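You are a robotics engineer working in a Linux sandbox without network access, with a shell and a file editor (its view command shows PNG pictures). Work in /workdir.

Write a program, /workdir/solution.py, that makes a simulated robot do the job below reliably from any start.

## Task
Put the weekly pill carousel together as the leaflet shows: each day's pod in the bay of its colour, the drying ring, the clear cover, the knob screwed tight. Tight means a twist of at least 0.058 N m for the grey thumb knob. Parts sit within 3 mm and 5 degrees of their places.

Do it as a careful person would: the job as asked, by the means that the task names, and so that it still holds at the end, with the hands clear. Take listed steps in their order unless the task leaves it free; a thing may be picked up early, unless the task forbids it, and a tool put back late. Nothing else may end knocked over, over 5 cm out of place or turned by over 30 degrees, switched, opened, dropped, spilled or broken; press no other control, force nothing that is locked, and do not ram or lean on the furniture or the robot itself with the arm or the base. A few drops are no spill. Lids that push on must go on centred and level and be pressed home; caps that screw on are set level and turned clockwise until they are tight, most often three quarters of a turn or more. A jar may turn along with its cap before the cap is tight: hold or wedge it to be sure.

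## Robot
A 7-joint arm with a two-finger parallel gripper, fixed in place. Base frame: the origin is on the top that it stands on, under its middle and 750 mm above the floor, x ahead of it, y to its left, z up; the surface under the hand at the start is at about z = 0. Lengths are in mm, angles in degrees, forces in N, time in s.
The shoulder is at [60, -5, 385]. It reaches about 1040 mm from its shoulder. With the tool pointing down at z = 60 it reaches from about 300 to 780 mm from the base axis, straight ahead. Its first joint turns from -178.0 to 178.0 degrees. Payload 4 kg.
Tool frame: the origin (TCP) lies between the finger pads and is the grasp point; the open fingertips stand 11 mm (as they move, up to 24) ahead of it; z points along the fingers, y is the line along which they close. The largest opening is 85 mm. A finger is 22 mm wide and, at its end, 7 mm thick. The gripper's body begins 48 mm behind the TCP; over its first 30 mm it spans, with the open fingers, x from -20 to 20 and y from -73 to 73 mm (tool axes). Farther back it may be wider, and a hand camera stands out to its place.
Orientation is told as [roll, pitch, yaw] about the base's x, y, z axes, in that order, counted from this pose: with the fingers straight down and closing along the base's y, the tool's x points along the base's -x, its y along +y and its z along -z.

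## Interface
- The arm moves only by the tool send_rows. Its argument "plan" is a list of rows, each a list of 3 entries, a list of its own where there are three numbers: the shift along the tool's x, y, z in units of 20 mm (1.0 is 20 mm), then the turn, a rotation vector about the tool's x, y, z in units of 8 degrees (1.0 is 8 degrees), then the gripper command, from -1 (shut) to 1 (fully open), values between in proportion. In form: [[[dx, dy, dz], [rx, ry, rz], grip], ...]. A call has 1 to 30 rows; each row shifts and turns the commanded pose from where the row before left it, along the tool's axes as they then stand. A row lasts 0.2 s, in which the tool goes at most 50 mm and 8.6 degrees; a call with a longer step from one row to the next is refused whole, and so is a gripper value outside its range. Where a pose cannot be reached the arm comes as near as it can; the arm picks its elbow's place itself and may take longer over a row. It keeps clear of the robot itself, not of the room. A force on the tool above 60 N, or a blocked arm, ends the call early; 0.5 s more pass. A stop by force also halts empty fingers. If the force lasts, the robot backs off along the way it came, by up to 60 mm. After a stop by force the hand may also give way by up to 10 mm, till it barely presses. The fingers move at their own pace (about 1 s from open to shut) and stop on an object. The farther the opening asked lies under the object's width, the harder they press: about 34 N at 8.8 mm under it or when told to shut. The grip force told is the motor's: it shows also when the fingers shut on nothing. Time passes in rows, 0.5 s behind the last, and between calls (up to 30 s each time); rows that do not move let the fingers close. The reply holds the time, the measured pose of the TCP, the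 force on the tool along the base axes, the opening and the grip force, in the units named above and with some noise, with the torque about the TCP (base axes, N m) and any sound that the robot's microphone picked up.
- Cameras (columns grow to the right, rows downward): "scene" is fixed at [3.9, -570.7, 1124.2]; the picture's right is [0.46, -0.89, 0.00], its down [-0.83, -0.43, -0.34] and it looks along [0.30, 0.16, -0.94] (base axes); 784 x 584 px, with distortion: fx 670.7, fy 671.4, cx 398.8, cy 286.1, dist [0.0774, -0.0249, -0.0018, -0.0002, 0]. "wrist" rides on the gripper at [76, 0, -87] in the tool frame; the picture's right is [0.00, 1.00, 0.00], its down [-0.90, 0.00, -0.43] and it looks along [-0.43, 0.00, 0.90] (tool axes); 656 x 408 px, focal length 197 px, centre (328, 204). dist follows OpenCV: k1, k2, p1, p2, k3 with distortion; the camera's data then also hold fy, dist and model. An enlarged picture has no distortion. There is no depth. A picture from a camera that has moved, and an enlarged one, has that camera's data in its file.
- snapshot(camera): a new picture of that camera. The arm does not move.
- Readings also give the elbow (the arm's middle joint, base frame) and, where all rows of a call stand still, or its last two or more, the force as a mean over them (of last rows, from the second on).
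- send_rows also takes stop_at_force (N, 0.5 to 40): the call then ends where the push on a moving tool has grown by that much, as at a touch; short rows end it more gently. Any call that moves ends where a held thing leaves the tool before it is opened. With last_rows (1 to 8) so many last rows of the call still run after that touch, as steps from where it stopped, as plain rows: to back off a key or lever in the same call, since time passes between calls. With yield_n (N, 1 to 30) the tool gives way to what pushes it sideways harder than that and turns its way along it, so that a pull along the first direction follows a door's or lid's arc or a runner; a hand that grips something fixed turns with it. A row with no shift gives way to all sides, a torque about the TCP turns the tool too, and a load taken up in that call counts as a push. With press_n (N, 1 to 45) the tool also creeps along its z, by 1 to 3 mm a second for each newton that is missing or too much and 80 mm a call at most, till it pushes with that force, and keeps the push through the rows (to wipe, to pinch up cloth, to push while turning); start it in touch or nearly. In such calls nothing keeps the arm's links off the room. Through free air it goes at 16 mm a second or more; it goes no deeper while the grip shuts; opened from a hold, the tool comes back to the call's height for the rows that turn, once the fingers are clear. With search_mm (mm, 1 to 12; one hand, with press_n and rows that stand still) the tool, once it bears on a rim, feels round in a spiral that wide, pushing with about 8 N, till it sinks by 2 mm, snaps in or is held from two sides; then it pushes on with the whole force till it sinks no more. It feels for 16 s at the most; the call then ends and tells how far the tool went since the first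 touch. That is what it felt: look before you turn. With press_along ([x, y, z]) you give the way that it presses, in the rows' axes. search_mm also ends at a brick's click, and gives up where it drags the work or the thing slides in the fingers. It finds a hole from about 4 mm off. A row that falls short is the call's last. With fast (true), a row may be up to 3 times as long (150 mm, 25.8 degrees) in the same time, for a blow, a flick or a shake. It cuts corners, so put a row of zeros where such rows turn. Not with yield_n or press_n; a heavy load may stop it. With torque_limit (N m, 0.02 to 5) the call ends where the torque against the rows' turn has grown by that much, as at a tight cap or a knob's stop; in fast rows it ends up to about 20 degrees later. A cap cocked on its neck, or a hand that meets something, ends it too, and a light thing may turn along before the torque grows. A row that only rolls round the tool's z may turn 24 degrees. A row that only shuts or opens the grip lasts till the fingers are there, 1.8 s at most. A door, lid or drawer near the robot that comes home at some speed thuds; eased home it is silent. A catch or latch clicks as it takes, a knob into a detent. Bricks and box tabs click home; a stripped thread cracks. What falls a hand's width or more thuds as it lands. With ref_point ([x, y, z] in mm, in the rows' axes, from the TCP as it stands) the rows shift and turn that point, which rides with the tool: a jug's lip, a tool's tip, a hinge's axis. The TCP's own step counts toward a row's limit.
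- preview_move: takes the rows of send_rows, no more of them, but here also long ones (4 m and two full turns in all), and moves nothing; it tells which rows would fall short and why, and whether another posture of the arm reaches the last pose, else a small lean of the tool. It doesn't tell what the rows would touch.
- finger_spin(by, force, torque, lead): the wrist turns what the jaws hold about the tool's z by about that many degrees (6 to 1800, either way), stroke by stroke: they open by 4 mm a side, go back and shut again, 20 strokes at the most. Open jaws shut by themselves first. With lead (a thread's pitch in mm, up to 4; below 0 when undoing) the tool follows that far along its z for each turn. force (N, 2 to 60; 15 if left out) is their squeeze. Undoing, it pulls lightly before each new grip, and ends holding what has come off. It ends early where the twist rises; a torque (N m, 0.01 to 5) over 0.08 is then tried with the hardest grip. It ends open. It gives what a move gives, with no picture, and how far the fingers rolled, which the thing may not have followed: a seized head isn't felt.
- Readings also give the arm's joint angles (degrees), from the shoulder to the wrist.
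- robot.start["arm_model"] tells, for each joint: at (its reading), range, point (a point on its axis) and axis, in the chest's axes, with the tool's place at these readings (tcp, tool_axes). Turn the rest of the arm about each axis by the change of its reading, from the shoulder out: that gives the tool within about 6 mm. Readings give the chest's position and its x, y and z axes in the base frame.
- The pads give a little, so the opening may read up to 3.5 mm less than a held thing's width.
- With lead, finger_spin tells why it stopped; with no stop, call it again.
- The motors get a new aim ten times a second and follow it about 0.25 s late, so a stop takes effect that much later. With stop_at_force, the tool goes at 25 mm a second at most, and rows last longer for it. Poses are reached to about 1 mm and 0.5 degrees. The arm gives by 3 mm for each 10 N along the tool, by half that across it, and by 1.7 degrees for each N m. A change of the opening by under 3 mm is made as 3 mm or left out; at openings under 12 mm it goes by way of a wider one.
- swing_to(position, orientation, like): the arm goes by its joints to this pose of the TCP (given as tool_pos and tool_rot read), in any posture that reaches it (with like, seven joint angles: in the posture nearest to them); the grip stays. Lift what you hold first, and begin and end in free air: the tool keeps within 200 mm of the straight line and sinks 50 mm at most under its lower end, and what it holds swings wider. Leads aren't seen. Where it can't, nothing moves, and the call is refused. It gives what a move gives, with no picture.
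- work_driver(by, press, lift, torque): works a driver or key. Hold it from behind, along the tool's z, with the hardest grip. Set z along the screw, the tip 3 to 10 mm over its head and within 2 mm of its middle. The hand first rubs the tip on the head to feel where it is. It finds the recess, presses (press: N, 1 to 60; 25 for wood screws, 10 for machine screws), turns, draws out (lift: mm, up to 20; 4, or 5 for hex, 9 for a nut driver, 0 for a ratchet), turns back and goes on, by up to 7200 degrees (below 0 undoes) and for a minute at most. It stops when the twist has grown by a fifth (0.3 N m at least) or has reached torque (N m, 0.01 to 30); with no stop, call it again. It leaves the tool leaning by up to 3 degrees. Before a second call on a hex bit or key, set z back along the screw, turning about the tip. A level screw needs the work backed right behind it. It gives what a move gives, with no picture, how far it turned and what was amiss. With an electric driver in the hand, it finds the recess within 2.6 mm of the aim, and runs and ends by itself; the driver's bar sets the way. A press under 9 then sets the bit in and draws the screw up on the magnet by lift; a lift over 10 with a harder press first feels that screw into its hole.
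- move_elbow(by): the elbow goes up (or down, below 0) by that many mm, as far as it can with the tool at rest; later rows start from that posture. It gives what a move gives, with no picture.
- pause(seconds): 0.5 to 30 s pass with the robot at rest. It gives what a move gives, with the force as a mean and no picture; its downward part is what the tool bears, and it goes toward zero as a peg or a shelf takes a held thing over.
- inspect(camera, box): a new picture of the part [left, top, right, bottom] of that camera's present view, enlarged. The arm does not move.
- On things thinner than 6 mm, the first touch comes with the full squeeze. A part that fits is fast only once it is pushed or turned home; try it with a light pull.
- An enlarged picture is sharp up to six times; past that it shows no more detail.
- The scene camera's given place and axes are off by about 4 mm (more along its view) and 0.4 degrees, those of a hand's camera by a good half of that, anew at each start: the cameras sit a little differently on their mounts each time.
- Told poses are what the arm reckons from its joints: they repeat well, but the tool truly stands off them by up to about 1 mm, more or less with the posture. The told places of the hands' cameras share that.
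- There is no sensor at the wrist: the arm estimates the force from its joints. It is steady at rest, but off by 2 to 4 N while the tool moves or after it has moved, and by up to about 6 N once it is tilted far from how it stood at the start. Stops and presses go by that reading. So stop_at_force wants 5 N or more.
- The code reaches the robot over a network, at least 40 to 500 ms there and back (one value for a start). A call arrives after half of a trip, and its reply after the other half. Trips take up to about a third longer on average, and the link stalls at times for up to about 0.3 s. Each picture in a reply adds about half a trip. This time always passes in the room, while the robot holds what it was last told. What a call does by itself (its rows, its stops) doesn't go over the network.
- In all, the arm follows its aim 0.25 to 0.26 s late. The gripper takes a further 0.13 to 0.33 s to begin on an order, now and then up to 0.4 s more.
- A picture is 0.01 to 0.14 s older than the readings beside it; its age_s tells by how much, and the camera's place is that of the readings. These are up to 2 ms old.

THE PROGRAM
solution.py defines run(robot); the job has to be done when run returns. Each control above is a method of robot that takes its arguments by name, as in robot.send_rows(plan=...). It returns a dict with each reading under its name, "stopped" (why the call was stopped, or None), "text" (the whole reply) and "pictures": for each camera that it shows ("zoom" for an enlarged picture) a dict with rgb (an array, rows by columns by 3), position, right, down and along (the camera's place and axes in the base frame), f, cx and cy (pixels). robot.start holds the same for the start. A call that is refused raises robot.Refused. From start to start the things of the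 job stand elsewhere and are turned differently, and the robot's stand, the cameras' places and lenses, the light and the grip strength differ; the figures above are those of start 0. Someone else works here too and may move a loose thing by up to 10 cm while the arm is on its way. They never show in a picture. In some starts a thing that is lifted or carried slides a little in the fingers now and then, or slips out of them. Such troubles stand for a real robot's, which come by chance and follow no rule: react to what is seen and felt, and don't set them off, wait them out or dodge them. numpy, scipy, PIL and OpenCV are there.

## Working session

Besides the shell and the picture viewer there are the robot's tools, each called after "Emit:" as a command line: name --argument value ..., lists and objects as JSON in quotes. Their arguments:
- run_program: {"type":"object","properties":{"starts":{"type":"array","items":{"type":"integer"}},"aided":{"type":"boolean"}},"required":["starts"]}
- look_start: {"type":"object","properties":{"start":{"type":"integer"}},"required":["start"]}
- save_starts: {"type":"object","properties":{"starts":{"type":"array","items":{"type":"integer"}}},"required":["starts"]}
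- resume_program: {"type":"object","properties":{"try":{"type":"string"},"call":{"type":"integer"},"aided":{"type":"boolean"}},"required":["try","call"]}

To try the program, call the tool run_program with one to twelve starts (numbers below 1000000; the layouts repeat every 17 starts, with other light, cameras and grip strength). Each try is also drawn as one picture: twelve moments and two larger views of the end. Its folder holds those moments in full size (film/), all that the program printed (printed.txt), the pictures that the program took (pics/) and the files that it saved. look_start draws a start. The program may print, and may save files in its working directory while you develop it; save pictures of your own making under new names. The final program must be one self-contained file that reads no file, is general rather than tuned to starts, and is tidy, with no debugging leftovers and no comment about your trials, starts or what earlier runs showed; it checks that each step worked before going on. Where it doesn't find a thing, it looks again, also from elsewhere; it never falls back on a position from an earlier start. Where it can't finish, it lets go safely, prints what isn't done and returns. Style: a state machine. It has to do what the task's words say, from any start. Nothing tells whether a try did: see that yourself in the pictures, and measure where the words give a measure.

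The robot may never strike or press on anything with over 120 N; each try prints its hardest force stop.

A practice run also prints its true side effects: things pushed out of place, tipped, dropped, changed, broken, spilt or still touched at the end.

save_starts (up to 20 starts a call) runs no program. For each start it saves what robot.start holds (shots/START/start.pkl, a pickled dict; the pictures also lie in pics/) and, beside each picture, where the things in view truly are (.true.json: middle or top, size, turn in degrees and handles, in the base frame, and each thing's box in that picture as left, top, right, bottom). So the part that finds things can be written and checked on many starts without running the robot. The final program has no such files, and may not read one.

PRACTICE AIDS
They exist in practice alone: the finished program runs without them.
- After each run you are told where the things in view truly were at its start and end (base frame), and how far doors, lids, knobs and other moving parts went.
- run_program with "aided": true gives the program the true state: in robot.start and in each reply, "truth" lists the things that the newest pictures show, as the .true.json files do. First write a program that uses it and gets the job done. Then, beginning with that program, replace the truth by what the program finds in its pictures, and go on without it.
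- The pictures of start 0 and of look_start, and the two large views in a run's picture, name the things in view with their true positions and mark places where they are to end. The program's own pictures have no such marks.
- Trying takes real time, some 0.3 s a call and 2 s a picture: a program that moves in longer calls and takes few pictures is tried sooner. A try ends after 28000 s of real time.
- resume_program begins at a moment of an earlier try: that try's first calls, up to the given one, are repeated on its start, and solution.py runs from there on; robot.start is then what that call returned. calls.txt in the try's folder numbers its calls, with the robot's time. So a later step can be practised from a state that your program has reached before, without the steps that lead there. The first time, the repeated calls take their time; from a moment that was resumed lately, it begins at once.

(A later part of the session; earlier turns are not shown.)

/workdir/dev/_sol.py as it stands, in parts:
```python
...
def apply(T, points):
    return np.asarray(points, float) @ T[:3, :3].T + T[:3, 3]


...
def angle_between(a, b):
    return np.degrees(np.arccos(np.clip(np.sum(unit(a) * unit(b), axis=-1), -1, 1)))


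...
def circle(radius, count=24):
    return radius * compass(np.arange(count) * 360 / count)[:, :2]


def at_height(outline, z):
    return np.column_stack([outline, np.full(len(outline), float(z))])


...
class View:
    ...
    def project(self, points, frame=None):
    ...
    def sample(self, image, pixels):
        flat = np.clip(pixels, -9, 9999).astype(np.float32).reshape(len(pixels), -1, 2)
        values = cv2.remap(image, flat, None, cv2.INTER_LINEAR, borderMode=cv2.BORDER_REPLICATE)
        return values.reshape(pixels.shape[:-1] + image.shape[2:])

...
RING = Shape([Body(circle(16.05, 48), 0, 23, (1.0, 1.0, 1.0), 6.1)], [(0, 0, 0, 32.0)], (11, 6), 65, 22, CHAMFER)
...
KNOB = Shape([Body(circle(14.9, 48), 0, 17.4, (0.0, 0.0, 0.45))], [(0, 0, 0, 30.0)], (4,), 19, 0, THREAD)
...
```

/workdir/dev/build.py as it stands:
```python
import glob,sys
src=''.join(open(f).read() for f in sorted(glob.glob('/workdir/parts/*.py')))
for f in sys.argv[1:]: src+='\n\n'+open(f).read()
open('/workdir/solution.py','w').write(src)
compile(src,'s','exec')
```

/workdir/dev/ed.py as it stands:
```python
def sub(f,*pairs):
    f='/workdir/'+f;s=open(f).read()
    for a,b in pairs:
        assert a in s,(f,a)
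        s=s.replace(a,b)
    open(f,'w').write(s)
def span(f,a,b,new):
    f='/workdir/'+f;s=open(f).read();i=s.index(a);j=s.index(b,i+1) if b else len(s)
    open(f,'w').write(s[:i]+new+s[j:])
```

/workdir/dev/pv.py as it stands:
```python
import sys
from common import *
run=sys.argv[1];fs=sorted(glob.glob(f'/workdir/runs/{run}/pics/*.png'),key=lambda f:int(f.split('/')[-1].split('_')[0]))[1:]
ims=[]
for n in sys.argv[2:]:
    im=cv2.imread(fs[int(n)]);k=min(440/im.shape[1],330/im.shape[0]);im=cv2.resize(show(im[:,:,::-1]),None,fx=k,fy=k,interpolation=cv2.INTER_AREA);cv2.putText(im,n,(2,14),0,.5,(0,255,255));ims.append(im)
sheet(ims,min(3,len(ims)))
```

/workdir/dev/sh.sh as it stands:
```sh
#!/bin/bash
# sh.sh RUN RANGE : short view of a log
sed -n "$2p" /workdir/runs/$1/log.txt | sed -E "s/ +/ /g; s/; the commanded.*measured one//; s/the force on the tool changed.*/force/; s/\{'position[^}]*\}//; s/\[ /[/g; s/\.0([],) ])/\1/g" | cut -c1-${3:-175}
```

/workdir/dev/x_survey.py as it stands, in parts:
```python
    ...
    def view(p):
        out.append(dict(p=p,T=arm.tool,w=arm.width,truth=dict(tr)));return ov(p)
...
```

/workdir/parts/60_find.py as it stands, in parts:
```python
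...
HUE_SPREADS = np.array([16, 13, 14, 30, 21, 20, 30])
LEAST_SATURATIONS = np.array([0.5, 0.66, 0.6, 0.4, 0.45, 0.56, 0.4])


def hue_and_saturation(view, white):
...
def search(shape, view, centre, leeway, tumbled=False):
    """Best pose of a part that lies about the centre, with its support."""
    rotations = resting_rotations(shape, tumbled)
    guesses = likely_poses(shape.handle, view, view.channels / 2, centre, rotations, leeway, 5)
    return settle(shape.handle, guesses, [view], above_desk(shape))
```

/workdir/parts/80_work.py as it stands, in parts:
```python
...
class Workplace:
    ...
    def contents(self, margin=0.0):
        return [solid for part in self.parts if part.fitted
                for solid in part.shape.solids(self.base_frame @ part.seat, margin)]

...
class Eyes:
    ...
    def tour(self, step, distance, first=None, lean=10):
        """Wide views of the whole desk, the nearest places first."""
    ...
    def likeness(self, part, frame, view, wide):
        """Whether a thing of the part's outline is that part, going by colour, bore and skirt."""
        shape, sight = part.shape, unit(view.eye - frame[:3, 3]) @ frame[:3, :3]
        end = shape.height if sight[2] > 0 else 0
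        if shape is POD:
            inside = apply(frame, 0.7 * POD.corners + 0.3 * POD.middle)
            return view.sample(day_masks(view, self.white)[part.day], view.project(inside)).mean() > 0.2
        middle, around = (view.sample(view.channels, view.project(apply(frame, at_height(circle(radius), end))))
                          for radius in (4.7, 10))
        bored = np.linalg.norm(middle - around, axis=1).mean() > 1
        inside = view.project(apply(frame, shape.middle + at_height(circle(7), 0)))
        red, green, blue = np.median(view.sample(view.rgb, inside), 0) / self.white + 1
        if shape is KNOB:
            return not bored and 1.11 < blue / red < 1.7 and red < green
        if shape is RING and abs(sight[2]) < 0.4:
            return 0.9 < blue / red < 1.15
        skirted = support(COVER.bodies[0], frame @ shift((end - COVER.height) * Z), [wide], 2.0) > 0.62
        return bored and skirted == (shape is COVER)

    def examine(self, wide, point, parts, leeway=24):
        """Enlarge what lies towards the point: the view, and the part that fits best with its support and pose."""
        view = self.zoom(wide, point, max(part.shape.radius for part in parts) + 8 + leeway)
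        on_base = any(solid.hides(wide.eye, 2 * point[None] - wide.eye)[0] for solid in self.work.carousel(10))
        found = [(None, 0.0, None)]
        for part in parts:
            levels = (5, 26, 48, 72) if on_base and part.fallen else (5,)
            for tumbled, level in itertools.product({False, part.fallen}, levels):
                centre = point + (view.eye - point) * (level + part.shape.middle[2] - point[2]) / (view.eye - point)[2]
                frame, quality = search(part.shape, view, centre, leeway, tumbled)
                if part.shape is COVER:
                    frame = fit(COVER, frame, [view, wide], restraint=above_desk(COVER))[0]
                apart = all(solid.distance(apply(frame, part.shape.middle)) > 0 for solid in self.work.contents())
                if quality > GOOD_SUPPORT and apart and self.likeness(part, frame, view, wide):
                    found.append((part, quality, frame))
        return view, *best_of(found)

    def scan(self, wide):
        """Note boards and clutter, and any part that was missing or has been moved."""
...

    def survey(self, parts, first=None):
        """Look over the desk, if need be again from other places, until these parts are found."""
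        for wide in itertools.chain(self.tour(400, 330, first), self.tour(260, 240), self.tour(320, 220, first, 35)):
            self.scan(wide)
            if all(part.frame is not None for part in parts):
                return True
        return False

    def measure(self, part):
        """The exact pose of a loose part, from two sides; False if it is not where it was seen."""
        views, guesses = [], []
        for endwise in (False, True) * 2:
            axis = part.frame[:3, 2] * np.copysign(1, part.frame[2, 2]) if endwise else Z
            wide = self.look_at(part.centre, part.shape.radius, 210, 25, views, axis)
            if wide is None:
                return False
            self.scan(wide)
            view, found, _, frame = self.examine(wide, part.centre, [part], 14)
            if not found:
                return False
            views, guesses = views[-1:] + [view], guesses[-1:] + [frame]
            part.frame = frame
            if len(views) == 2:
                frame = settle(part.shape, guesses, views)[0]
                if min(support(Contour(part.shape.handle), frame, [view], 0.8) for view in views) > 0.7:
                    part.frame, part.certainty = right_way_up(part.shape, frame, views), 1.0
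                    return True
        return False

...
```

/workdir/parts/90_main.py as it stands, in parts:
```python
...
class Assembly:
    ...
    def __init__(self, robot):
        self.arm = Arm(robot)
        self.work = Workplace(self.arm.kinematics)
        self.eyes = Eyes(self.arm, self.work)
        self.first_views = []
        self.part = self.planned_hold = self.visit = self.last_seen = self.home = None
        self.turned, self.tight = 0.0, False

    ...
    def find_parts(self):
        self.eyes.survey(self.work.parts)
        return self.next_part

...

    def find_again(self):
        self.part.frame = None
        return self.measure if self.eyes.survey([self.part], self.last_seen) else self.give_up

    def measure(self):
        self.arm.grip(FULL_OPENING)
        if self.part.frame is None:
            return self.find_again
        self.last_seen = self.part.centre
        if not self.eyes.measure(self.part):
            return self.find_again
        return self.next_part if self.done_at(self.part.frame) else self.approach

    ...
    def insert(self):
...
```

```bash
cd /workdir/dev; cat > /tmp/e.py <<'EOF'
from ed import *
span('parts/80_work.py',"        inside = view.project(apply(frame, shape.middle + at_height(circle(7), 0)))","        if shape is RING and",
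"""        inside = np.vstack([shape.middle + share * (shape.corners - shape.middle) for share in (0.25, 0.5, 0.75)])
        colours = view.sample(cv2.blur(view.rgb, (5, 5)), view.project(apply(frame, inside))) / self.white + 1
        red, _, blue = np.median(colours, 0)
        if shape is KNOB:
            return not bored and blue / red > 1.1 and np.percentile(angle_between(colours, KNOB_GREY), 65) < 3.6
""")
sub('parts/60_find.py',("0.56, 0.4])\n","0.56, 0.4])\nKNOB_GREY = np.array([1.0, 1.08, 1.22])\n"))
sub('parts/80_work.py',("part.shape.middle)) > 0 for solid in self.work.contents())","part.shape.middle)) > 3 for solid in self.work.contents())"))
span('parts/80_work.py',"    def survey(self","    def measure(self",'''    def rounds(self, first=None):
        """Wide views of the whole desk, then again from closer by, then from the side."""
        return itertools.chain(self.tour(400, 330, first), self.tour(260, 240), self.tour(320, 220, first, 35))

    def survey(self, parts, views):
        """Go through the views until these parts are found."""
        for wide in views:
            self.scan(wide)
            if all(part.frame is not None for part in parts):
                return True
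        return False

''')
sub('parts/90_main.py',
("self.eyes.survey(self.work.parts)\n","self.eyes.survey(self.work.parts, self.eyes.rounds())\n"),
("""    def find_again(self):
        self.part.frame = None
        return self.measure if self.eyes.survey([self.part], self.last_seen) else self.give_up
""",'''    def find_again(self):
        """Search from where the part was last seen; after a false sighting, go on with the same search."""
        self.part.frame, self.search = None, self.search or self.eyes.rounds(self.last_seen)
        return self.measure if self.eyes.survey([self.part], self.search) else self.give_up
'''),
("""            return self.find_again
        return self.next_part if""","""            return self.find_again
        self.search = None
        return self.next_part if"""),
("self.visit = self.last_seen = self.home = None","self.visit = self.last_seen = self.search = self.home = None"))
EOF
python3 - <<'EOF'
import sys; sys.path.insert(0,'/workdir/dev'); exec(open('/tmp/e.py').read())
EOF
cd ..; dev/sh.sh 023_start143 '221,231' 190; dev/sh.sh 023_start143 '52,61' 190; dev/sh.sh 023_start137 '226,240' 190; cd dev; python3 pv.py 023_start143 213 215 63
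```

```text
 examine [548. -373.6 11.6] -> the drying ring c[547.5 -373.7 11.5] yaw-0 tilt0.1 ERR[-0.5 1.3 -0.5] tyaw162 ttilt0 0.89 q0.89/1 pic209
 examine [547.5 -373.7 11.5] -> the drying ring c[547.7 -373.6 11.5] yaw-3 tilt0.1 ERR[-0.3 1.4 -0.5] tyaw162 ttilt0 0.96 q0.96/1 pic211
 measure True c[547.5 -373.6 11.3] yaw-2 tilt0.2 ERR[-0.5 1.4 -0.7] tyaw162 ttilt0 q0.93/1 pic211
[602s cpu100 #381] approach the drying ring w84.8 f0.1
 confirm True q0.97/1 pic213
 hold w32 asmTrue tilt0 open54 cost3 q[-38. 61. -0. 67. 0. 52. -100.]
[611s cpu103 #385] grasp the drying ring w54 f0.0
 #386 send_rows {'stop_at_force': 8.0} pos[547.8, -373.5, 34] F[0.4, 0, 1.4] M[0, 0.1, 0.07] w54 STOP None
 confirm False q0.51/1 pic215
[617s cpu103 #389] measure the drying ring w54 f0.0
 examine [599.5 -307.2 25. ] -> the drying ring c[602.6 -305.7 12.4] yaw-0 tilt0.3 ERR[0.6 1.3 0.4] tyaw164 ttilt0 0.97 q0.97/4 pic217
 #103 send_rows {'stop_at_force': 8.0} pos[575.9, 184.1, 29.4] F[0, 0.7, 2] M[-0.32, 0.31, -0.02] w81.2 STOP None
 confirm True q1.00/1 pic61
[188s cpu43 #107] carry Tuesday's pod w59.2 f17.4
 in_hand True c[563.3 177.1 72.1] yaw31 tilt25.1 ERR[-4.7 -0.9 5.1] tyaw31 ttilt0 hold[9.3 -0.3 29. ] 69 q0.90/2 pic63
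[196s cpu44 #111] set_aside Tuesday's pod w59.2 f17.6
 #112 send_rows {'stop_at_force': 8.0} pos[463.5, -435.8, 38.2] F[-1.1, -1.3, 1.9] M[0.51, 0.42, 0.31] w59.2 STOP stopped in row 28: force
[206s cpu44 #114] measure Tuesday's pod w66 f0.1
 examine [459.2 -427.7 26.1] -> Tuesday's pod c[458.3 -425.1 17. ] yaw-60 tilt0.1 ERR[0.3 1.9 -0. ] tyaw-60 ttilt0 0.92 q0.92/1 pic65
 examine [458.3 -425.1 17. ] -> Tuesday's pod c[459. -425.6 17.3] yaw-60 tilt0.4 ERR[1. 1.4 0.3] tyaw-60 ttilt0 0.90 q0.90/1 pic67
 measure True c[459.1 -425.2 16.4] yaw-60 tilt1.4 ERR[1.1 1.8 -0.6] tyaw-60 ttilt0 q0.70/1 pic67
[487s cpu94 #359] approach Thursday's pod w85.2 f0.1
 confirm True q1.00/1 pic204
 hold w46 asmTrue tilt15 open68 cost86 q[82. 51. -29. 113. 47. 54. -55.]
[497s cpu95 #363] grasp Thursday's pod w68.5 f0.1
 #364 send_rows {'stop_at_force': 8.0} pos[98.7, 311.9, 48.9] F[-1.2, 0.8, -0.4] M[-0.12, -0.09, -0.02] w68.5 STOP None
 confirm True q0.98/1 pic206
[504s cpu95 #368] carry Thursday's pod w45.9 f20.5
 in_hand True c[107.5 309.2 71.6] yaw-177 tilt18.6 ERR[0.5 0.2 -0.4] tyaw-177 ttilt18 hold[-0.5 -2.6 45.2] 15.1 q0.94/1 pic208
[508s cpu95 #371] line_up Thursday's pod w45.9 f20.3
 in_hand True c[442.8 396.9 131. ] yaw115 tilt0.3 ERR[-0.2 -0.1 0. ] tyaw115 ttilt1 hold[-0. -2.3 45.2] 14.8 q0.94/1 pic210
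 base (array([464.3, 351. , 0.1]), -0.8) q0.93/2 pic211 true[464, 352]0.0
 in_hand True c[442.9 396.7 75.6] yaw115 tilt0.2 ERR[-0.1 -0.3 -0.4] tyaw115 ttilt1 hold[-0.2 -2.2 44.8] 15 q0.97/1 pic213
 base (array([464.1, 351.7, -0.4]), -0.9) q0.92/2 pic214 true[464, 352]0.0
[511s cpu95 #378] insert Thursday's pod w45.9 f20.2
[511s cpu95 #378] carry Thursday's pod w45.9 f20.2
```

View /workdir/v/a.png

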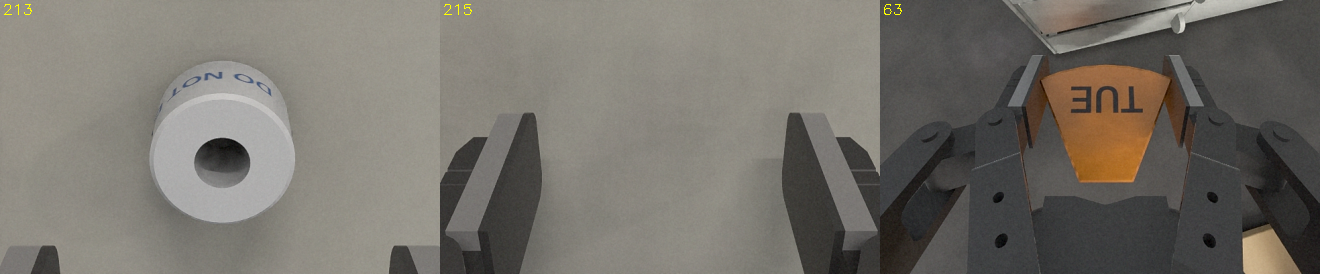

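```bash
cd /workdir; python3 dev/build.py dev/x_log.py; python3 dev/lint.py
```

```text
unused globals set()
unused attrs {'SWIVELS'}
long [] lines 1985
```

Emit:
run_program --starts '[2006,2009,2010,2012,2015,2016,2017,2019,2020,2021,2022,2008]' --aided true

```text
start 2006: the program ran to its end; ended at 942 s after 510 calls; force stops 0; side effects: none; picture: runs/024_start2006/film.png
truly, at the start (base frame, mm): pill carousel base middle [394.0, -383.0, 40.0], turned -90.0 degrees; monday pod middle [251.0, -367.0, 17.0], turned 64.0 degrees; tuesday pod middle [252.0, -190.0, 26.0], turned 177.0 degrees; wednesday pod middle [204.0, -718.0, 26.0], turned 35.0 degrees; thursday pod middle [348.0, -185.0, 26.0], turned 18.0 degrees; friday pod middle [518.0, -204.0, 17.0], turned 27.0 degrees; saturday pod middle [131.0, -244.0, 17.0], turned 118.0 degrees; sunday pod middle [426.0, -55.0, 26.0], turned 161.0 degrees; drying ring middle [181.0, -397.0, 12.0], turned -102.0 degrees; clear cover middle [376.0, -753.0, 31.0], turned 114.0 degrees; grey thumb knob middle [200.0, -801.0, 15.0], turned -29.0 degrees; binder clip middle [250.0, -828.0, 398.0], turned -10.0 degrees; binder clip jaw middle [249.0, -835.0, 406.0], turned to -0.0 degrees (shut 0.0, open 40.0); cover board middle [316.0, -688.0, 5.0], turned -93.0 degrees
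truly, at the end (base frame, mm): pill carousel base middle [394.0, -384.0, 40.0], turned -90.0 degrees; monday pod middle [344.0, -383.0, 31.0], turned -180.0 degrees; tuesday pod middle [362.0, -345.0, 31.0], turned 129.0 degrees; wednesday pod middle [405.0, -336.0, 31.0], turned 77.0 degrees; thursday pod middle [439.0, -363.0, 31.0], turned 26.0 degrees; friday pod middle [439.0, -406.0, 31.0], turned -26.0 degrees; saturday pod middle [405.0, -432.0, 31.0], turned -77.0 degrees; sunday pod middle [363.0, -423.0, 31.0], turned -128.0 degrees; drying ring middle [393.0, -384.0, 37.0], turned -70.0 degrees; clear cover middle [394.0, -384.0, 48.0], turned 148.0 degrees; grey thumb knob middle [394.0, -384.0, 80.0], turned -37.0 degrees; upper organiser drawer middle [660.0, -148.0, 67.0], slid to 0.0 (shut 0.0, open 130.0); desk organiser middle [663.0, -230.0, 55.0], turned -90.0 degrees; lower organiser drawer middle [659.0, -148.0, 17.0], slid to 1.5 (shut 0.0, open 130.0); pod board middle [335.0, -120.0, 5.0], turned -90.0 degrees; carousel leaflet middle [615.0, -608.0, 134.0], turned -92.0 degrees
truly, parts that move: binder clip jaw turns from 0 (shut) to 40 (open) degrees: -0 at the start, -0 to -0 on the way, -0 at the end; upper organiser drawer slides from 0 (shut) to 130 (open) mm: 0 at the start, 0 to 0 on the way, 0 at the end; lower organiser drawer slides from 0 (shut) to 130 (open) mm: 1.5 at the start, 1.5 to 1.5 on the way, 1.5 at the end

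start 2009: the program ran to its end; ended at 1044 s after 471 calls; force stops 0; side effects: none; picture: runs/024_start2009/film.png
truly, at the start (base frame, mm): pill carousel base middle [663.0, -142.0, 40.0], turned -58.0 degrees; monday pod middle [290.0, -96.0, 17.0], turned 4.0 degrees; tuesday pod middle [419.0, -32.0, 26.0], turned -3.0 degrees; wednesday pod middle [822.0, -562.0, 26.0], turned 0.0 degrees; thursday pod middle [625.0, 105.0, 17.0], turned -1.0 degrees; friday pod middle [551.0, 169.0, 17.0], turned 158.0 degrees; saturday pod middle [383.0, 80.0, 26.0], turned -135.0 degrees; sunday pod middle [434.0, -228.0, 17.0], turned -81.0 degrees; drying ring middle [483.0, -114.0, 12.0], turned 85.0 degrees; clear cover middle [945.0, -374.0, 31.0], turned 105.0 degrees; grey thumb knob middle [719.0, -272.0, 9.0], turned 138.0 degrees; upper organiser drawer middle [678.0, 256.0, 67.0], slid to 0.0 (shut 0.0, open 130.0); lower organiser drawer middle [676.0, 255.0, 17.0], slid to 1.5 (shut 0.0, open 130.0); desk organiser middle [737.0, 201.0, 55.0], turned -45.0 degrees; clear tape middle [290.0, 128.0, 9.0]; pod board middle [428.0, 46.0, 5.0], turned -45.0 degrees
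truly, at the end (base frame, mm): pill carousel base middle [661.0, -141.0, 40.0], turned -59.0 degrees; monday pod middle [618.0, -168.0, 31.0], turned -149.0 degrees; tuesday pod middle [614.0, -123.0, 31.0], turned 159.0 degrees; wednesday pod middle [645.0, -94.0, 31.0], turned 108.0 degrees; thursday pod middle [689.0, -100.0, 31.0], turned 57.0 degrees; friday pod middle [711.0, -137.0, 31.0], turned 5.0 degrees; saturday pod middle [696.0, -177.0, 31.0], turned -46.0 degrees; sunday pod middle [654.0, -190.0, 31.0], turned -97.0 degrees; drying ring middle [661.0, -141.0, 37.0], turned 57.0 degrees; clear cover middle [660.0, -141.0, 48.0], turned 109.0 degrees; grey thumb knob middle [661.0, -141.0, 80.0], turned 171.0 degrees; pod board middle [428.0, 46.0, 5.0], turned -45.0 degrees; upper organiser drawer middle [678.0, 256.0, 67.0], slid to 0.0 (shut 0.0, open 130.0); desk organiser middle [737.0, 201.0, 55.0], turned -45.0 degrees; lower organiser drawer middle [676.0, 255.0, 17.0], slid to 1.5 (shut 0.0, open 130.0); carousel leaflet middle [969.0, -84.0, 134.0], turned -46.0 degrees
truly, parts that move: upper organiser drawer slides from 0 (shut) to 130 (open) mm: 0 at the start, 0 to 0 on the way, 0 at the end; lower organiser drawer slides from 0 (shut) to 130 (open) mm: 1.5 at the start, 1.5 to 1.5 on the way, 1.5 at the end; binder clip jaw turns from 0 (shut) to 40 (open) degrees: -0 at the start, -0 to -0 on the way, -0 at the end

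start 2010: the program ran to its end; ended at 911 s after 505 calls; force stops 0; side effects: none; picture: runs/024_start2010/film.png
truly, at the start (base frame, mm): pill carousel base middle [485.0, 389.0, 40.0], turned -10.0 degrees; monday pod middle [143.0, 572.0, 17.0], turned 89.0 degrees; tuesday pod middle [179.0, 318.0, 26.0], turned -152.0 degrees; wednesday pod middle [720.0, 444.0, 26.0], turned 134.0 degrees; thursday pod middle [198.0, 471.0, 26.0], turned 0.0 degrees; friday pod middle [195.0, 208.0, 17.0], turned 71.0 degrees; saturday pod middle [558.0, 235.0, 17.0], turned 0.0 degrees; sunday pod middle [453.0, 194.0, 17.0], turned 8.0 degrees; drying ring middle [674.0, 106.0, 12.0], turned 28.0 degrees; clear cover middle [916.0, 365.0, 31.0], turned 155.0 degrees; grey thumb knob middle [646.0, 376.0, 9.0], turned -8.0 degrees
truly, at the end (base frame, mm): pill carousel base middle [485.0, 389.0, 40.0], turned -10.0 degrees; monday pod middle [475.0, 340.0, 31.0], turned -100.0 degrees; tuesday pod middle [440.0, 366.0, 31.0], turned -152.0 degrees; wednesday pod middle [439.0, 409.0, 31.0], turned 157.0 degrees; thursday pod middle [472.0, 437.0, 31.0], turned 105.0 degrees; friday pod middle [514.0, 429.0, 31.0], turned 56.0 degrees; saturday pod middle [534.0, 391.0, 31.0], turned 4.0 degrees; sunday pod middle [518.0, 352.0, 31.0], turned -51.0 degrees; drying ring middle [486.0, 388.0, 37.0], turned 91.0 degrees; clear cover middle [485.0, 389.0, 48.0], turned 89.0 degrees; grey thumb knob middle [485.0, 389.0, 80.0], turned 3.0 degrees; carousel leaflet middle [691.0, 624.0, 134.0], turned -2.0 degrees; cover board middle [806.0, 322.0, 5.0], turned -5.0 degrees; pod board middle [236.0, 370.0, 5.0], turned 3.0 degrees; desk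 organiser middle [330.0, 663.0, 55.0], turned 0.0 degrees; upper organiser drawer middle [248.0, 660.0, 67.0], slid to 0.0 (shut 0.0, open 130.0)
truly, parts that move: upper organiser drawer slides from 0 (shut) to 130 (open) mm: 0 at the start, 0 to 0 on the way, 0 at the end; lower organiser drawer slides from 0 (shut) to 130 (open) mm: 1.5 at the start, 1.5 to 1.5 on the way, 1.5 at the end

start 2012: the program ran to its end; ended at 817 s after 489 calls; force stops 0; side effects: none; picture: runs/024_start2012/film.png
truly, at the start (base frame, mm): pill carousel base middle [384.0, -405.0, 40.0], turned -98.0 degrees; monday pod middle [413.0, -253.0, 20.0], turned 166.0 degrees; tuesday pod middle [448.0, -37.0, 22.0], turned 173.0 degrees; wednesday pod middle [443.0, -768.0, 26.0], turned 137.0 degrees; thursday pod middle [320.0, -26.0, 26.0], turned 165.0 degrees; friday pod middle [158.0, -330.0, 17.0], turned -39.0 degrees; saturday pod middle [210.0, -199.0, 26.0], turned -4.0 degrees; sunday pod middle [482.0, -142.0, 17.0], turned -104.0 degrees; drying ring middle [234.0, -504.0, 12.0], turned -73.0 degrees; clear cover middle [405.0, -612.0, 31.0], turned -103.0 degrees; grey thumb knob middle [199.0, -746.0, 15.0], turned -171.0 degrees; pod board middle [297.0, -119.0, 5.0], turned -93.0 degrees; cover board middle [357.0, -664.0, 5.0], turned -89.0 degrees
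truly, at the end (base frame, mm): pill carousel base middle [384.0, -406.0, 40.0], turned -98.0 degrees; monday pod middle [335.0, -399.0, 31.0], turned 173.0 degrees; tuesday pod middle [358.0, -363.0, 31.0], turned 121.0 degrees; wednesday pod middle [401.0, -360.0, 31.0], turned 69.0 degrees; thursday pod middle [431.0, -390.0, 31.0], turned 18.0 degrees; friday pod middle [425.0, -434.0, 31.0], turned -34.0 degrees; saturday pod middle [387.0, -456.0, 31.0], turned -85.0 degrees; sunday pod middle [348.0, -440.0, 31.0], turned -137.0 degrees; drying ring middle [384.0, -405.0, 37.0], turned -41.0 degrees; clear cover middle [383.0, -406.0, 48.0], turned -130.0 degrees; grey thumb knob middle [384.0, -406.0, 80.0], turned -41.0 degrees; pod board middle [297.0, -119.0, 5.0], turned -93.0 degrees; upper organiser drawer middle [660.0, -148.0, 67.0], slid to 0.0 (shut 0.0, open 130.0); desk organiser middle [663.0, -230.0, 55.0], turned -90.0 degrees; lower organiser drawer middle [659.0, -148.0, 17.0], slid to 1.5 (shut 0.0, open 130.0); carousel leaflet middle [632.0, -607.0, 134.0], turned -90.0 degrees
truly, parts that move: binder clip jaw turns from 0 (shut) to 40 (open) degrees: -0 at the start, -0 to -0 on the way, -0 at the end; upper organiser drawer slides from 0 (shut) to 130 (open) mm: 0 at the start, 0 to 0 on the way, 0 at the end; lower organiser drawer slides from 0 (shut) to 130 (open) mm: 1.5 at the start, 1.5 to 1.5 on the way, 1.5 at the end

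start 2015: the program ran to its end; ended at 867 s after 434 calls; force stops 0; side effects: none; picture: runs/024_start2015/film.png
truly, at the start (base frame, mm): pill carousel base middle [508.0, 364.0, 40.0], turned 10.0 degrees; monday pod middle [396.0, 78.0, 17.0], turned -53.0 degrees; tuesday pod middle [232.0, 222.0, 26.0], turned -69.0 degrees; wednesday pod middle [765.0, 120.0, 23.0], turned -146.0 degrees; thursday pod middle [356.0, 443.0, 23.0], turned -3.0 degrees; friday pod middle [323.0, 317.0, 26.0], turned 101.0 degrees; saturday pod middle [535.0, 171.0, 17.0], turned 15.0 degrees; sunday pod middle [131.0, 544.0, 17.0], turned -14.0 degrees; drying ring middle [982.0, 214.0, 12.0], turned -157.0 degrees; clear cover middle [829.0, 385.0, 31.0], turned -104.0 degrees; grey thumb knob middle [648.0, 166.0, 18.0], turned -71.0 degrees; cover board middle [765.0, 286.0, 5.0], turned -4.0 degrees; pod board middle [226.0, 341.0, 5.0], turned -8.0 degrees
truly, at the end (base frame, mm): pill carousel base middle [508.0, 364.0, 40.0], turned 9.0 degrees; monday pod middle [516.0, 315.0, 31.0], turned -81.0 degrees; tuesday pod middle [475.0, 327.0, 31.0], turned -132.0 degrees; wednesday pod middle [458.0, 367.0, 31.0], turned 177.0 degrees; thursday pod middle [480.0, 404.0, 31.0], turned 125.0 degrees; friday pod middle [522.0, 411.0, 31.0], turned 74.0 degrees; saturday pod middle [554.0, 382.0, 31.0], turned 22.0 degrees; sunday pod middle [551.0, 339.0, 31.0], turned -29.0 degrees; drying ring middle [508.0, 363.0, 37.0], turned 166.0 degrees; clear cover middle [508.0, 364.0, 48.0], turned -104.0 degrees; grey thumb knob middle [508.0, 364.0, 80.0], turned -49.0 degrees; desk organiser middle [330.0, 663.0, 55.0], turned 0.0 degrees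; pod board middle [226.0, 341.0, 5.0], turned -8.0 degrees; upper organiser drawer middle [248.0, 660.0, 67.0], slid to 0.0 (shut 0.0, open 130.0); carousel leaflet middle [711.0, 604.0, 134.0], turned 1.0 degrees; lower organiser drawer middle [248.0, 659.0, 17.0], slid to 1.5 (shut 0.0, open 130.0)
truly, parts that move: upper organiser drawer slides from 0 (shut) to 130 (open) mm: 0 at the start, 0 to 0 on the way, 0 at the end; lower organiser drawer slides from 0 (shut) to 130 (open) mm: 1.5 at the start, 1.5 to 1.5 on the way, 1.5 at the end; binder clip jaw turns from 0 (shut) to 40 (open) degrees: -0 at the start, -0 to -0 on the way, -0 at the end

start 2016: the program ran to its end; ended at 845 s after 499 calls; force stops 0; side effects: none; picture: runs/024_start2016/film.png
truly, at the start (base frame, mm): pill carousel base middle [531.0, 346.0, 40.0], turned -29.0 degrees; monday pod middle [143.0, 310.0, 26.0], turned 13.0 degrees; tuesday pod middle [172.0, 209.0, 26.0], turned 78.0 degrees; wednesday pod middle [364.0, 290.0, 17.0], turned 129.0 degrees; thursday pod middle [96.0, 507.0, 17.0], turned 45.0 degrees; friday pod middle [305.0, 507.0, 17.0], turned 4.0 degrees; saturday pod middle [325.0, 88.0, 17.0], turned -94.0 degrees; sunday pod middle [202.0, 516.0, 17.0], turned -9.0 degrees; drying ring middle [885.0, 118.0, 12.0], turned 35.0 degrees; clear cover middle [822.0, 406.0, 31.0], turned 17.0 degrees; grey thumb knob middle [721.0, 129.0, 9.0], turned -139.0 degrees; pod board middle [197.0, 331.0, 5.0], turned 1.0 degrees; clear tape middle [64.0, 296.0, 9.0]; upper organiser drawer middle [248.0, 660.0, 67.0], slid to 0.0 (shut 0.0, open 130.0); white plastic pouch middle [-2.0, 296.0, 6.0]; lower organiser drawer middle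 [248.0, 659.0, 17.0], slid to 1.5 (shut 0.0, open 130.0)
truly, at the end (base frame, mm): pill carousel base middle [462.0, 356.0, 40.0], turned -29.0 degrees; monday pod middle [437.0, 313.0, 31.0], turned -119.0 degrees; tuesday pod middle [412.0, 349.0, 31.0], turned -171.0 degrees; wednesday pod middle [426.0, 390.0, 31.0], turned 138.0 degrees; thursday pod middle [465.0, 405.0, 31.0], turned 86.0 degrees; friday pod middle [504.0, 385.0, 31.0], turned 35.0 degrees; saturday pod middle [509.0, 342.0, 31.0], turned -16.0 degrees; sunday pod middle [480.0, 309.0, 31.0], turned -67.0 degrees; drying ring middle [462.0, 357.0, 37.0], turned 84.0 degrees; clear cover middle [461.0, 356.0, 48.0], turned 40.0 degrees; grey thumb knob middle [462.0, 356.0, 80.0], turned -153.0 degrees; upper organiser drawer middle [248.0, 660.0, 67.0], slid to 0.0 (shut 0.0, open 130.0); desk organiser middle [330.0, 663.0, 55.0], turned 0.0 degrees; pod board middle [197.0, 331.0, 5.0], turned 1.0 degrees; lower organiser drawer middle [248.0, 659.0, 17.0], slid to 1.5 (shut 0.0, open 130.0); carousel leaflet middle [680.0, 628.0, 134.0], turned 0.0 degrees
truly, parts that move: upper organiser drawer slides from 0 (shut) to 130 (open) mm: 0 at the start, 0 to 0 on the way, 0 at the end; lower organiser drawer slides from 0 (shut) to 130 (open) mm: 1.5 at the start, 1.5 to 1.5 on the way, 1.5 at the end; binder clip jaw turns from 0 (shut) to 40 (open) degrees: -0 at the start, -0 to -0 on the way, -0 at the end

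start 2017: the program ran to its end; ended at 640 s after 415 calls; force stops 0; side effects: none; picture: runs/024_start2017/film.png
truly, at the start (base frame, mm): pill carousel base middle [337.0, 118.0, 40.0], turned -90.0 degrees; monday pod middle [511.0, 269.0, 17.0], turned -152.0 degrees; tuesday pod middle [377.0, 477.0, 26.0], turned -70.0 degrees; wednesday pod middle [157.0, 69.0, 17.0], turned 29.0 degrees; thursday pod middle [339.0, 253.0, 17.0], turned 16.0 degrees; friday pod middle [206.0, 205.0, 17.0], turned -4.0 degrees; saturday pod middle [190.0, 324.0, 26.0], turned -159.0 degrees; sunday pod middle [299.0, 448.0, 26.0], turned -144.0 degrees; drying ring middle [164.0, -227.0, 21.0], turned 62.0 degrees; clear cover middle [386.0, -195.0, 31.0], turned -118.0 degrees; grey thumb knob middle [252.0, -353.0, 9.0], turned -28.0 degrees; pod board middle [306.0, 387.0, 5.0], turned -80.0 degrees; clear tape middle [296.0, 536.0, 9.0]; white plastic pouch middle [297.0, 602.0, 6.0]
truly, at the end (base frame, mm): pill carousel base middle [337.0, 118.0, 40.0], turned -90.0 degrees; monday pod middle [287.0, 118.0, 31.0], turned 180.0 degrees; tuesday pod middle [306.0, 157.0, 31.0], turned 129.0 degrees; wednesday pod middle [348.0, 166.0, 31.0], turned 77.0 degrees; thursday pod middle [381.0, 140.0, 31.0], turned 26.0 degrees; friday pod middle [382.0, 96.0, 31.0], turned -25.0 degrees; saturday pod middle [348.0, 69.0, 31.0], turned -77.0 degrees; sunday pod middle [306.0, 79.0, 31.0], turned -129.0 degrees; drying ring middle [91.0, -378.0, 15.0], turned -116.0 degrees; clear cover middle [386.0, -195.0, 31.0], turned -118.0 degrees; grey thumb knob middle [252.0, -353.0, 9.0], turned -28.0 degrees; binder clip middle [250.0,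 -328.0, 398.0], turned -10.0 degrees; binder clip jaw middle [249.0, -335.0, 406.0], turned to -0.0 degrees (shut 0.0, open 40.0); glue stick middle [230.0, -410.0, 439.0], turned 180.0 degrees; muscle gel tube middle [310.0, -410.0, 446.0], turned 180.0 degrees; cover board middle [307.0, -191.0, 5.0], turned -83.0 degrees
truly, parts that move: upper organiser drawer slides from 0 (shut) to 130 (open) mm: 0 at the start, 0 to 0 on the way, 0 at the end; lower organiser drawer slides from 0 (shut) to 130 (open) mm: 1.5 at the start, 1.5 to 1.5 on the way, 1.5 at the end; binder clip jaw turns from 0 (shut) to 40 (open) degrees: -0 at the start, -0 to -0 on the way, -0 at the end
Not done: the drying ring, the cover, the knob

start 2019: the program ran to its end; ended at 851 s after 522 calls; force stops 0; side effects: none; picture: runs/024_start2019/film.png
truly, at the start (base frame, mm): pill carousel base middle [351.0, -522.0, 40.0], turned -106.0 degrees; monday pod middle [388.0, -278.0, 26.0], turned 146.0 degrees; tuesday pod middle [96.0, -235.0, 17.0], turned 71.0 degrees; wednesday pod middle [137.0, -443.0, 17.0], turned 97.0 degrees; thursday pod middle [287.0, -317.0, 26.0], turned 94.0 degrees; friday pod middle [539.0, -169.0, 17.0], turned -129.0 degrees; saturday pod middle [72.0, -637.0, 17.0], turned -45.0 degrees; sunday pod middle [206.0, -289.0, 26.0], turned 60.0 degrees; drying ring middle [233.0, -751.0, 22.0], turned 158.0 degrees; clear cover middle [345.0, -797.0, 32.0], turned 61.0 degrees; grey thumb knob middle [-6.0, -731.0, 9.0], turned 149.0 degrees
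truly, at the end (base frame, mm): pill carousel base middle [352.0, -522.0, 40.0], turned -106.0 degrees; monday pod middle [304.0, -509.0, 31.0], turned 164.0 degrees; tuesday pod middle [333.0, -476.0, 31.0], turned 113.0 degrees; wednesday pod middle [375.0, -479.0, 31.0], turned 61.0 degrees; thursday pod middle [401.0, -514.0, 31.0], turned 10.0 degrees; friday pod middle [389.0, -556.0, 31.0], turned -42.0 degrees; saturday pod middle [349.0, -572.0, 31.0], turned -94.0 degrees; sunday pod middle [311.0, -552.0, 31.0], turned -144.0 degrees; drying ring middle [351.0, -522.0, 37.0], turned 170.0 degrees; clear cover middle [352.0, -523.0, 48.0], turned 75.0 degrees; grey thumb knob middle [352.0, -522.0, 80.0], turned -131.0 degrees; upper organiser drawer middle [610.0, -298.0, 67.0], slid to 0.0 (shut 0.0, open 130.0); desk organiser middle [613.0, -380.0, 55.0], turned -90.0 degrees; lower organiser drawer middle [609.0, -298.0, 17.0], slid to 1.5 (shut 0.0, open 130.0); pod board middle [285.0, -270.0, 5.0], turned -90.0 degrees; carousel leaflet middle [578.0, -730.0, 134.0], turned -90.0 degrees
truly, parts that move: upper organiser drawer slides from 0 (shut) to 130 (open) mm: 0 at the start, 0 to 0 on the way, 0 at the end; lower organiser drawer slides from 0 (shut) to 130 (open) mm: 1.5 at the start, 1.5 to 1.5 on the way, 1.5 at the end; binder clip jaw turns from 0 (shut) to 40 (open) degrees: -0 at the start, -0 to -0 on the way, -0 at the end

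start 2020: the program ran to its end; ended at 867 s after 495 calls; force stops 0; side effects: none; picture: runs/024_start2020/film.png
truly, at the start (base frame, mm): pill carousel base middle [502.0, 385.0, 40.0], turned 8.0 degrees; monday pod middle [345.0, 523.0, 17.0], turned -76.0 degrees; tuesday pod middle [222.0, 251.0, 26.0], turned -76.0 degrees; wednesday pod middle [644.0, 219.0, 28.0], turned 106.0 degrees; thursday pod middle [237.0, 522.0, 17.0], turned 116.0 degrees; friday pod middle [538.0, 207.0, 17.0], turned 54.0 degrees; saturday pod middle [396.0, 121.0, 17.0], turned 144.0 degrees; sunday pod middle [369.0, 354.0, 22.0], turned 177.0 degrees; drying ring middle [819.0, 74.0, 12.0], turned -152.0 degrees; clear cover middle [704.0, 443.0, 31.0], turned 0.0 degrees; grey thumb knob middle [766.0, 196.0, 20.0], turned 119.0 degrees; cover board middle [749.0, 323.0, 6.0], turned 0.0 degrees; pod board middle [254.0, 358.0, 5.0], turned -4.0 degrees; binder clip middle [928.0, 250.0, 398.0], turned 80.0 degrees; binder clip jaw middle [935.0, 249.0, 406.0], turned to -0.0 degrees (shut 0.0, open 40.0); carousel leaflet middle [680.0, 628.0, 134.0], turned 0.0 degrees
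truly, at the end (base frame, mm): pill carousel base middle [502.0, 385.0, 40.0], turned 8.0 degrees; monday pod middle [509.0, 336.0, 31.0], turned -82.0 degrees; tuesday pod middle [468.0, 349.0, 31.0], turned -133.0 degrees; wednesday pod middle [453.0, 389.0, 31.0], turned 176.0 degrees; thursday pod middle [475.0, 426.0, 31.0], turned 124.0 degrees; friday pod middle [518.0, 432.0, 31.0], turned 72.0 degrees; saturday pod middle [549.0, 402.0, 31.0], turned 20.0 degrees; sunday pod middle [545.0, 359.0, 31.0], turned -30.0 degrees; drying ring middle [503.0, 385.0, 37.0], turned -111.0 degrees; clear cover middle [502.0, 385.0, 48.0], turned -23.0 degrees; grey thumb knob middle [502.0, 385.0, 80.0], turned 99.0 degrees; desk organiser middle [330.0, 663.0, 55.0], turned 0.0 degrees; pod board middle [254.0, 358.0, 5.0], turned -4.0 degrees; upper organiser drawer middle [248.0, 660.0, 67.0], slid to 0.0 (shut 0.0, open 130.0); carousel leaflet middle [680.0, 628.0, 134.0], turned 0.0 degrees; lower organiser drawer middle [248.0, 659.0, 17.0], slid to 1.5 (shut 0.0, open 130.0)
truly, parts that move: binder clip jaw turns from 0 (shut) to 40 (open) degrees: -0 at the start, -0 to -0 on the way, -0 at the end; upper organiser drawer slides from 0 (shut) to 130 (open) mm: 0 at the start, 0 to 0 on the way, 0 at the end; lower organiser drawer slides from 0 (shut) to 130 (open) mm: 1.5 at the start, 1.5 to 1.5 on the way, 1.5 at the end

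start 2021: the program ran to its end; ended at 1080 s after 561 calls; force stops 0; side effects: none; picture: runs/024_start2021/film.png
truly, at the start (base frame, mm): pill carousel base middle [490.0, 391.0, 40.0], turned -19.0 degrees; monday pod middle [41.0, 444.0, 17.0], turned -42.0 degrees; tuesday pod middle [249.0, 391.0, 26.0], turned 179.0 degrees; wednesday pod middle [652.0, 302.0, 22.0], turned -56.0 degrees; thursday pod middle [327.0, 518.0, 17.0], turned -128.0 degrees; friday pod middle [192.0, 201.0, 26.0], turned 78.0 degrees; saturday pod middle [433.0, 147.0, 17.0], turned -16.0 degrees; sunday pod middle [344.0, 98.0, 17.0], turned -131.0 degrees; drying ring middle [602.0, 215.0, 12.0], turned -120.0 degrees; clear cover middle [854.0, 339.0, 31.0], turned 11.0 degrees; grey thumb knob middle [609.0, 51.0, 9.0], turned -134.0 degrees; pod board middle [244.0, 305.0, 5.0], turned 1.0 degrees; upper organiser drawer middle [248.0, 660.0, 67.0], slid to 0.0 (shut 0.0, open 130.0); clear tape middle [64.0, 296.0, 9.0]; lower organiser drawer middle [248.0, 659.0, 17.0], slid to 1.5 (shut 0.0, open 130.0); desk organiser middle [330.0, 663.0, 55.0], turned 0.0 degrees
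truly, at the end (base frame, mm): pill carousel base middle [490.0, 391.0, 40.0], turned -20.0 degrees; monday pod middle [473.0, 344.0, 31.0], turned -110.0 degrees; tuesday pod middle [443.0, 375.0, 31.0], turned -161.0 degrees; wednesday pod middle [447.0, 418.0, 31.0], turned 147.0 degrees; thursday pod middle [484.0, 441.0, 31.0], turned 96.0 degrees; friday pod middle [525.0, 426.0, 31.0], turned 45.0 degrees; saturday pod middle [539.0, 385.0, 31.0], turned -7.0 degrees; sunday pod middle [517.0, 349.0, 31.0], turned -58.0 degrees; drying ring middle [489.0, 391.0, 37.0], turned -104.0 degrees; clear cover middle [489.0, 391.0, 48.0], turned 26.0 degrees; grey thumb knob middle [490.0, 391.0, 80.0], turned -88.0 degrees; desk organiser middle [330.0, 663.0, 55.0], turned 0.0 degrees; upper organiser drawer middle [248.0, 660.0, 67.0], slid to 0.0 (shut 0.0, open 130.0); pod board middle [244.0, 305.0, 5.0], turned 1.0 degrees; lower organiser drawer middle [248.0, 659.0, 17.0], slid to 1.5 (shut 0.0, open 130.0); carousel leaflet middle [715.0, 622.0, 134.0], turned 0.0 degrees
truly, parts that move: upper organiser drawer slides from 0 (shut) to 130 (open) mm: 0 at the start, 0 to 0 on the way, 0 at the end; lower organiser drawer slides from 0 (shut) to 130 (open) mm: 1.5 at the start, 1.5 to 1.5 on the way, 1.5 at the end; binder clip jaw turns from 0 (shut) to 40 (open) degrees: -0 at the start, -0 to -0 on the way, -0 at the end

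start 2022: the program ran to its end; ended at 979 s after 494 calls; force stops 0; side effects: none; picture: runs/024_start2022/film.png
truly, at the start (base frame, mm): pill carousel base middle [361.0, -507.0, 40.0], turned -102.0 degrees; monday pod middle [270.0, -340.0, 22.0], turned 128.0 degrees; tuesday pod middle [350.0, -332.0, 24.0], turned -170.0 degrees; wednesday pod middle [198.0, -567.0, 17.0], turned 39.0 degrees; thursday pod middle [512.0, -398.0, 17.0], turned -99.0 degrees; friday pod middle [505.0, -173.0, 17.0], turned 19.0 degrees; saturday pod middle [123.0, -207.0, 17.0], turned 60.0 degrees; sunday pod middle [365.0, -143.0, 26.0], turned -55.0 degrees; drying ring middle [364.0, -633.0, 17.0], turned 175.0 degrees; clear cover middle [382.0, -820.0, 32.0], turned -128.0 degrees; grey thumb knob middle [127.0, -664.0, 9.0], turned 0.0 degrees; pod board middle [335.0, -220.0, 5.0], turned -90.0 degrees; upper organiser drawer middle [660.0, -248.0, 67.0], slid to 0.0 (shut 0.0, open 130.0); clear tape middle [296.0, -64.0, 9.0]; desk organiser middle [663.0, -330.0, 55.0], turned -90.0 degrees; lower organiser drawer middle [659.0, -248.0, 17.0], slid to 1.5 (shut 0.0, open 130.0)
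truly, at the end (base frame, mm): pill carousel base middle [361.0, -507.0, 40.0], turned -102.0 degrees; monday pod middle [312.0, -498.0, 31.0], turned 168.0 degrees; tuesday pod middle [337.0, -463.0, 31.0], turned 117.0 degrees; wednesday pod middle [381.0, -462.0, 31.0], turned 66.0 degrees; thursday pod middle [410.0, -495.0, 31.0], turned 14.0 degrees; friday pod middle [400.0, -537.0, 31.0], turned -37.0 degrees; saturday pod middle [361.0, -557.0, 31.0], turned -88.0 degrees; sunday pod middle [322.0, -538.0, 31.0], turned -140.0 degrees; drying ring middle [361.0, -506.0, 37.0], turned -168.0 degrees; clear cover middle [361.0, -507.0, 48.0], turned -128.0 degrees; grey thumb knob middle [361.0, -507.0, 80.0], turned 2.0 degrees; cover board middle [319.0, -753.0, 6.0], turned -95.0 degrees; pod board middle [335.0, -220.0, 5.0], turned -90.0 degrees
truly, parts that move: upper organiser drawer slides from 0 (shut) to 130 (open) mm: 0 at the start, 0 to 0 on the way, 0 at the end; lower organiser drawer slides from 0 (shut) to 130 (open) mm: 1.5 at the start, 1.5 to 1.5 on the way, 1.5 at the end; binder clip jaw turns from 0 (shut) to 40 (open) degrees: -0 at the start, -0 to -0 on the way, -0 at the end

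start 2008: the program ran to its end; ended at 875 s after 487 calls; force stops 0; side effects: none; picture: runs/024_start2008/film.png
truly, at the start (base frame, mm): pill carousel base middle [644.0, -143.0, 40.0], turned -48.0 degrees; monday pod middle [588.0, 39.0, 23.0], turned -127.0 degrees; tuesday pod middle [379.0, 60.0, 26.0], turned -37.0 degrees; wednesday pod middle [510.0, -323.0, 17.0], turned -9.0 degrees; thursday pod middle [459.0, 5.0, 26.0], turned -63.0 degrees; friday pod middle [604.0, 135.0, 17.0], turned 133.0 degrees; saturday pod middle [524.0, -206.0, 17.0], turned 46.0 degrees; sunday pod middle [218.0, -18.0, 17.0], turned 175.0 degrees; drying ring middle [724.0, -318.0, 22.0], turned -169.0 degrees; clear cover middle [761.0, -522.0, 27.0], turned -41.0 degrees; grey thumb knob middle [593.0, -396.0, 9.0], turned 10.0 degrees
truly, at the end (base frame, mm): pill carousel base middle [644.0, -145.0, 40.0], turned -47.0 degrees; monday pod middle [607.0, -179.0, 31.0], turned -136.0 degrees; tuesday pod middle [595.0, -137.0, 31.0], turned 172.0 degrees; wednesday pod middle [619.0, -101.0, 31.0], turned 121.0 degrees; thursday pod middle [663.0, -98.0, 31.0], turned 69.0 degrees; friday pod middle [692.0, -130.0, 31.0], turned 18.0 degrees; saturday pod middle [685.0, -173.0, 31.0], turned -34.0 degrees; sunday pod middle [648.0, -195.0, 31.0], turned -85.0 degrees; drying ring middle [644.0, -146.0, 37.0], turned -162.0 degrees; clear cover middle [644.0, -145.0, 48.0], turned -102.0 degrees; grey thumb knob middle [644.0, -145.0, 80.0], turned 47.0 degrees; pod board middle [428.0, 46.0, 5.0], turned -45.0 degrees; upper organiser drawer middle [678.0, 256.0, 67.0], slid to 0.0 (shut 0.0, open 130.0); desk organiser middle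 [737.0, 200.0, 55.0], turned -45.0 degrees; lower organiser drawer middle [677.0, 255.0, 17.0], slid to 1.5 (shut 0.0, open 130.0); carousel leaflet middle [960.0, -72.0, 134.0], turned -45.0 degrees
truly, parts that move: upper organiser drawer slides from 0 (shut) to 130 (open) mm: 0 at the start, 0 to 0 on the way, 0 at the end; lower organiser drawer slides from 0 (shut) to 130 (open) mm: 1.5 at the start, 1.5 to 1.5 on the way, 1.5 at the end; binder clip jaw turns from 0 (shut) to 40 (open) degrees: -0 at the start, -0 to -0 on the way, -0 at the end
```

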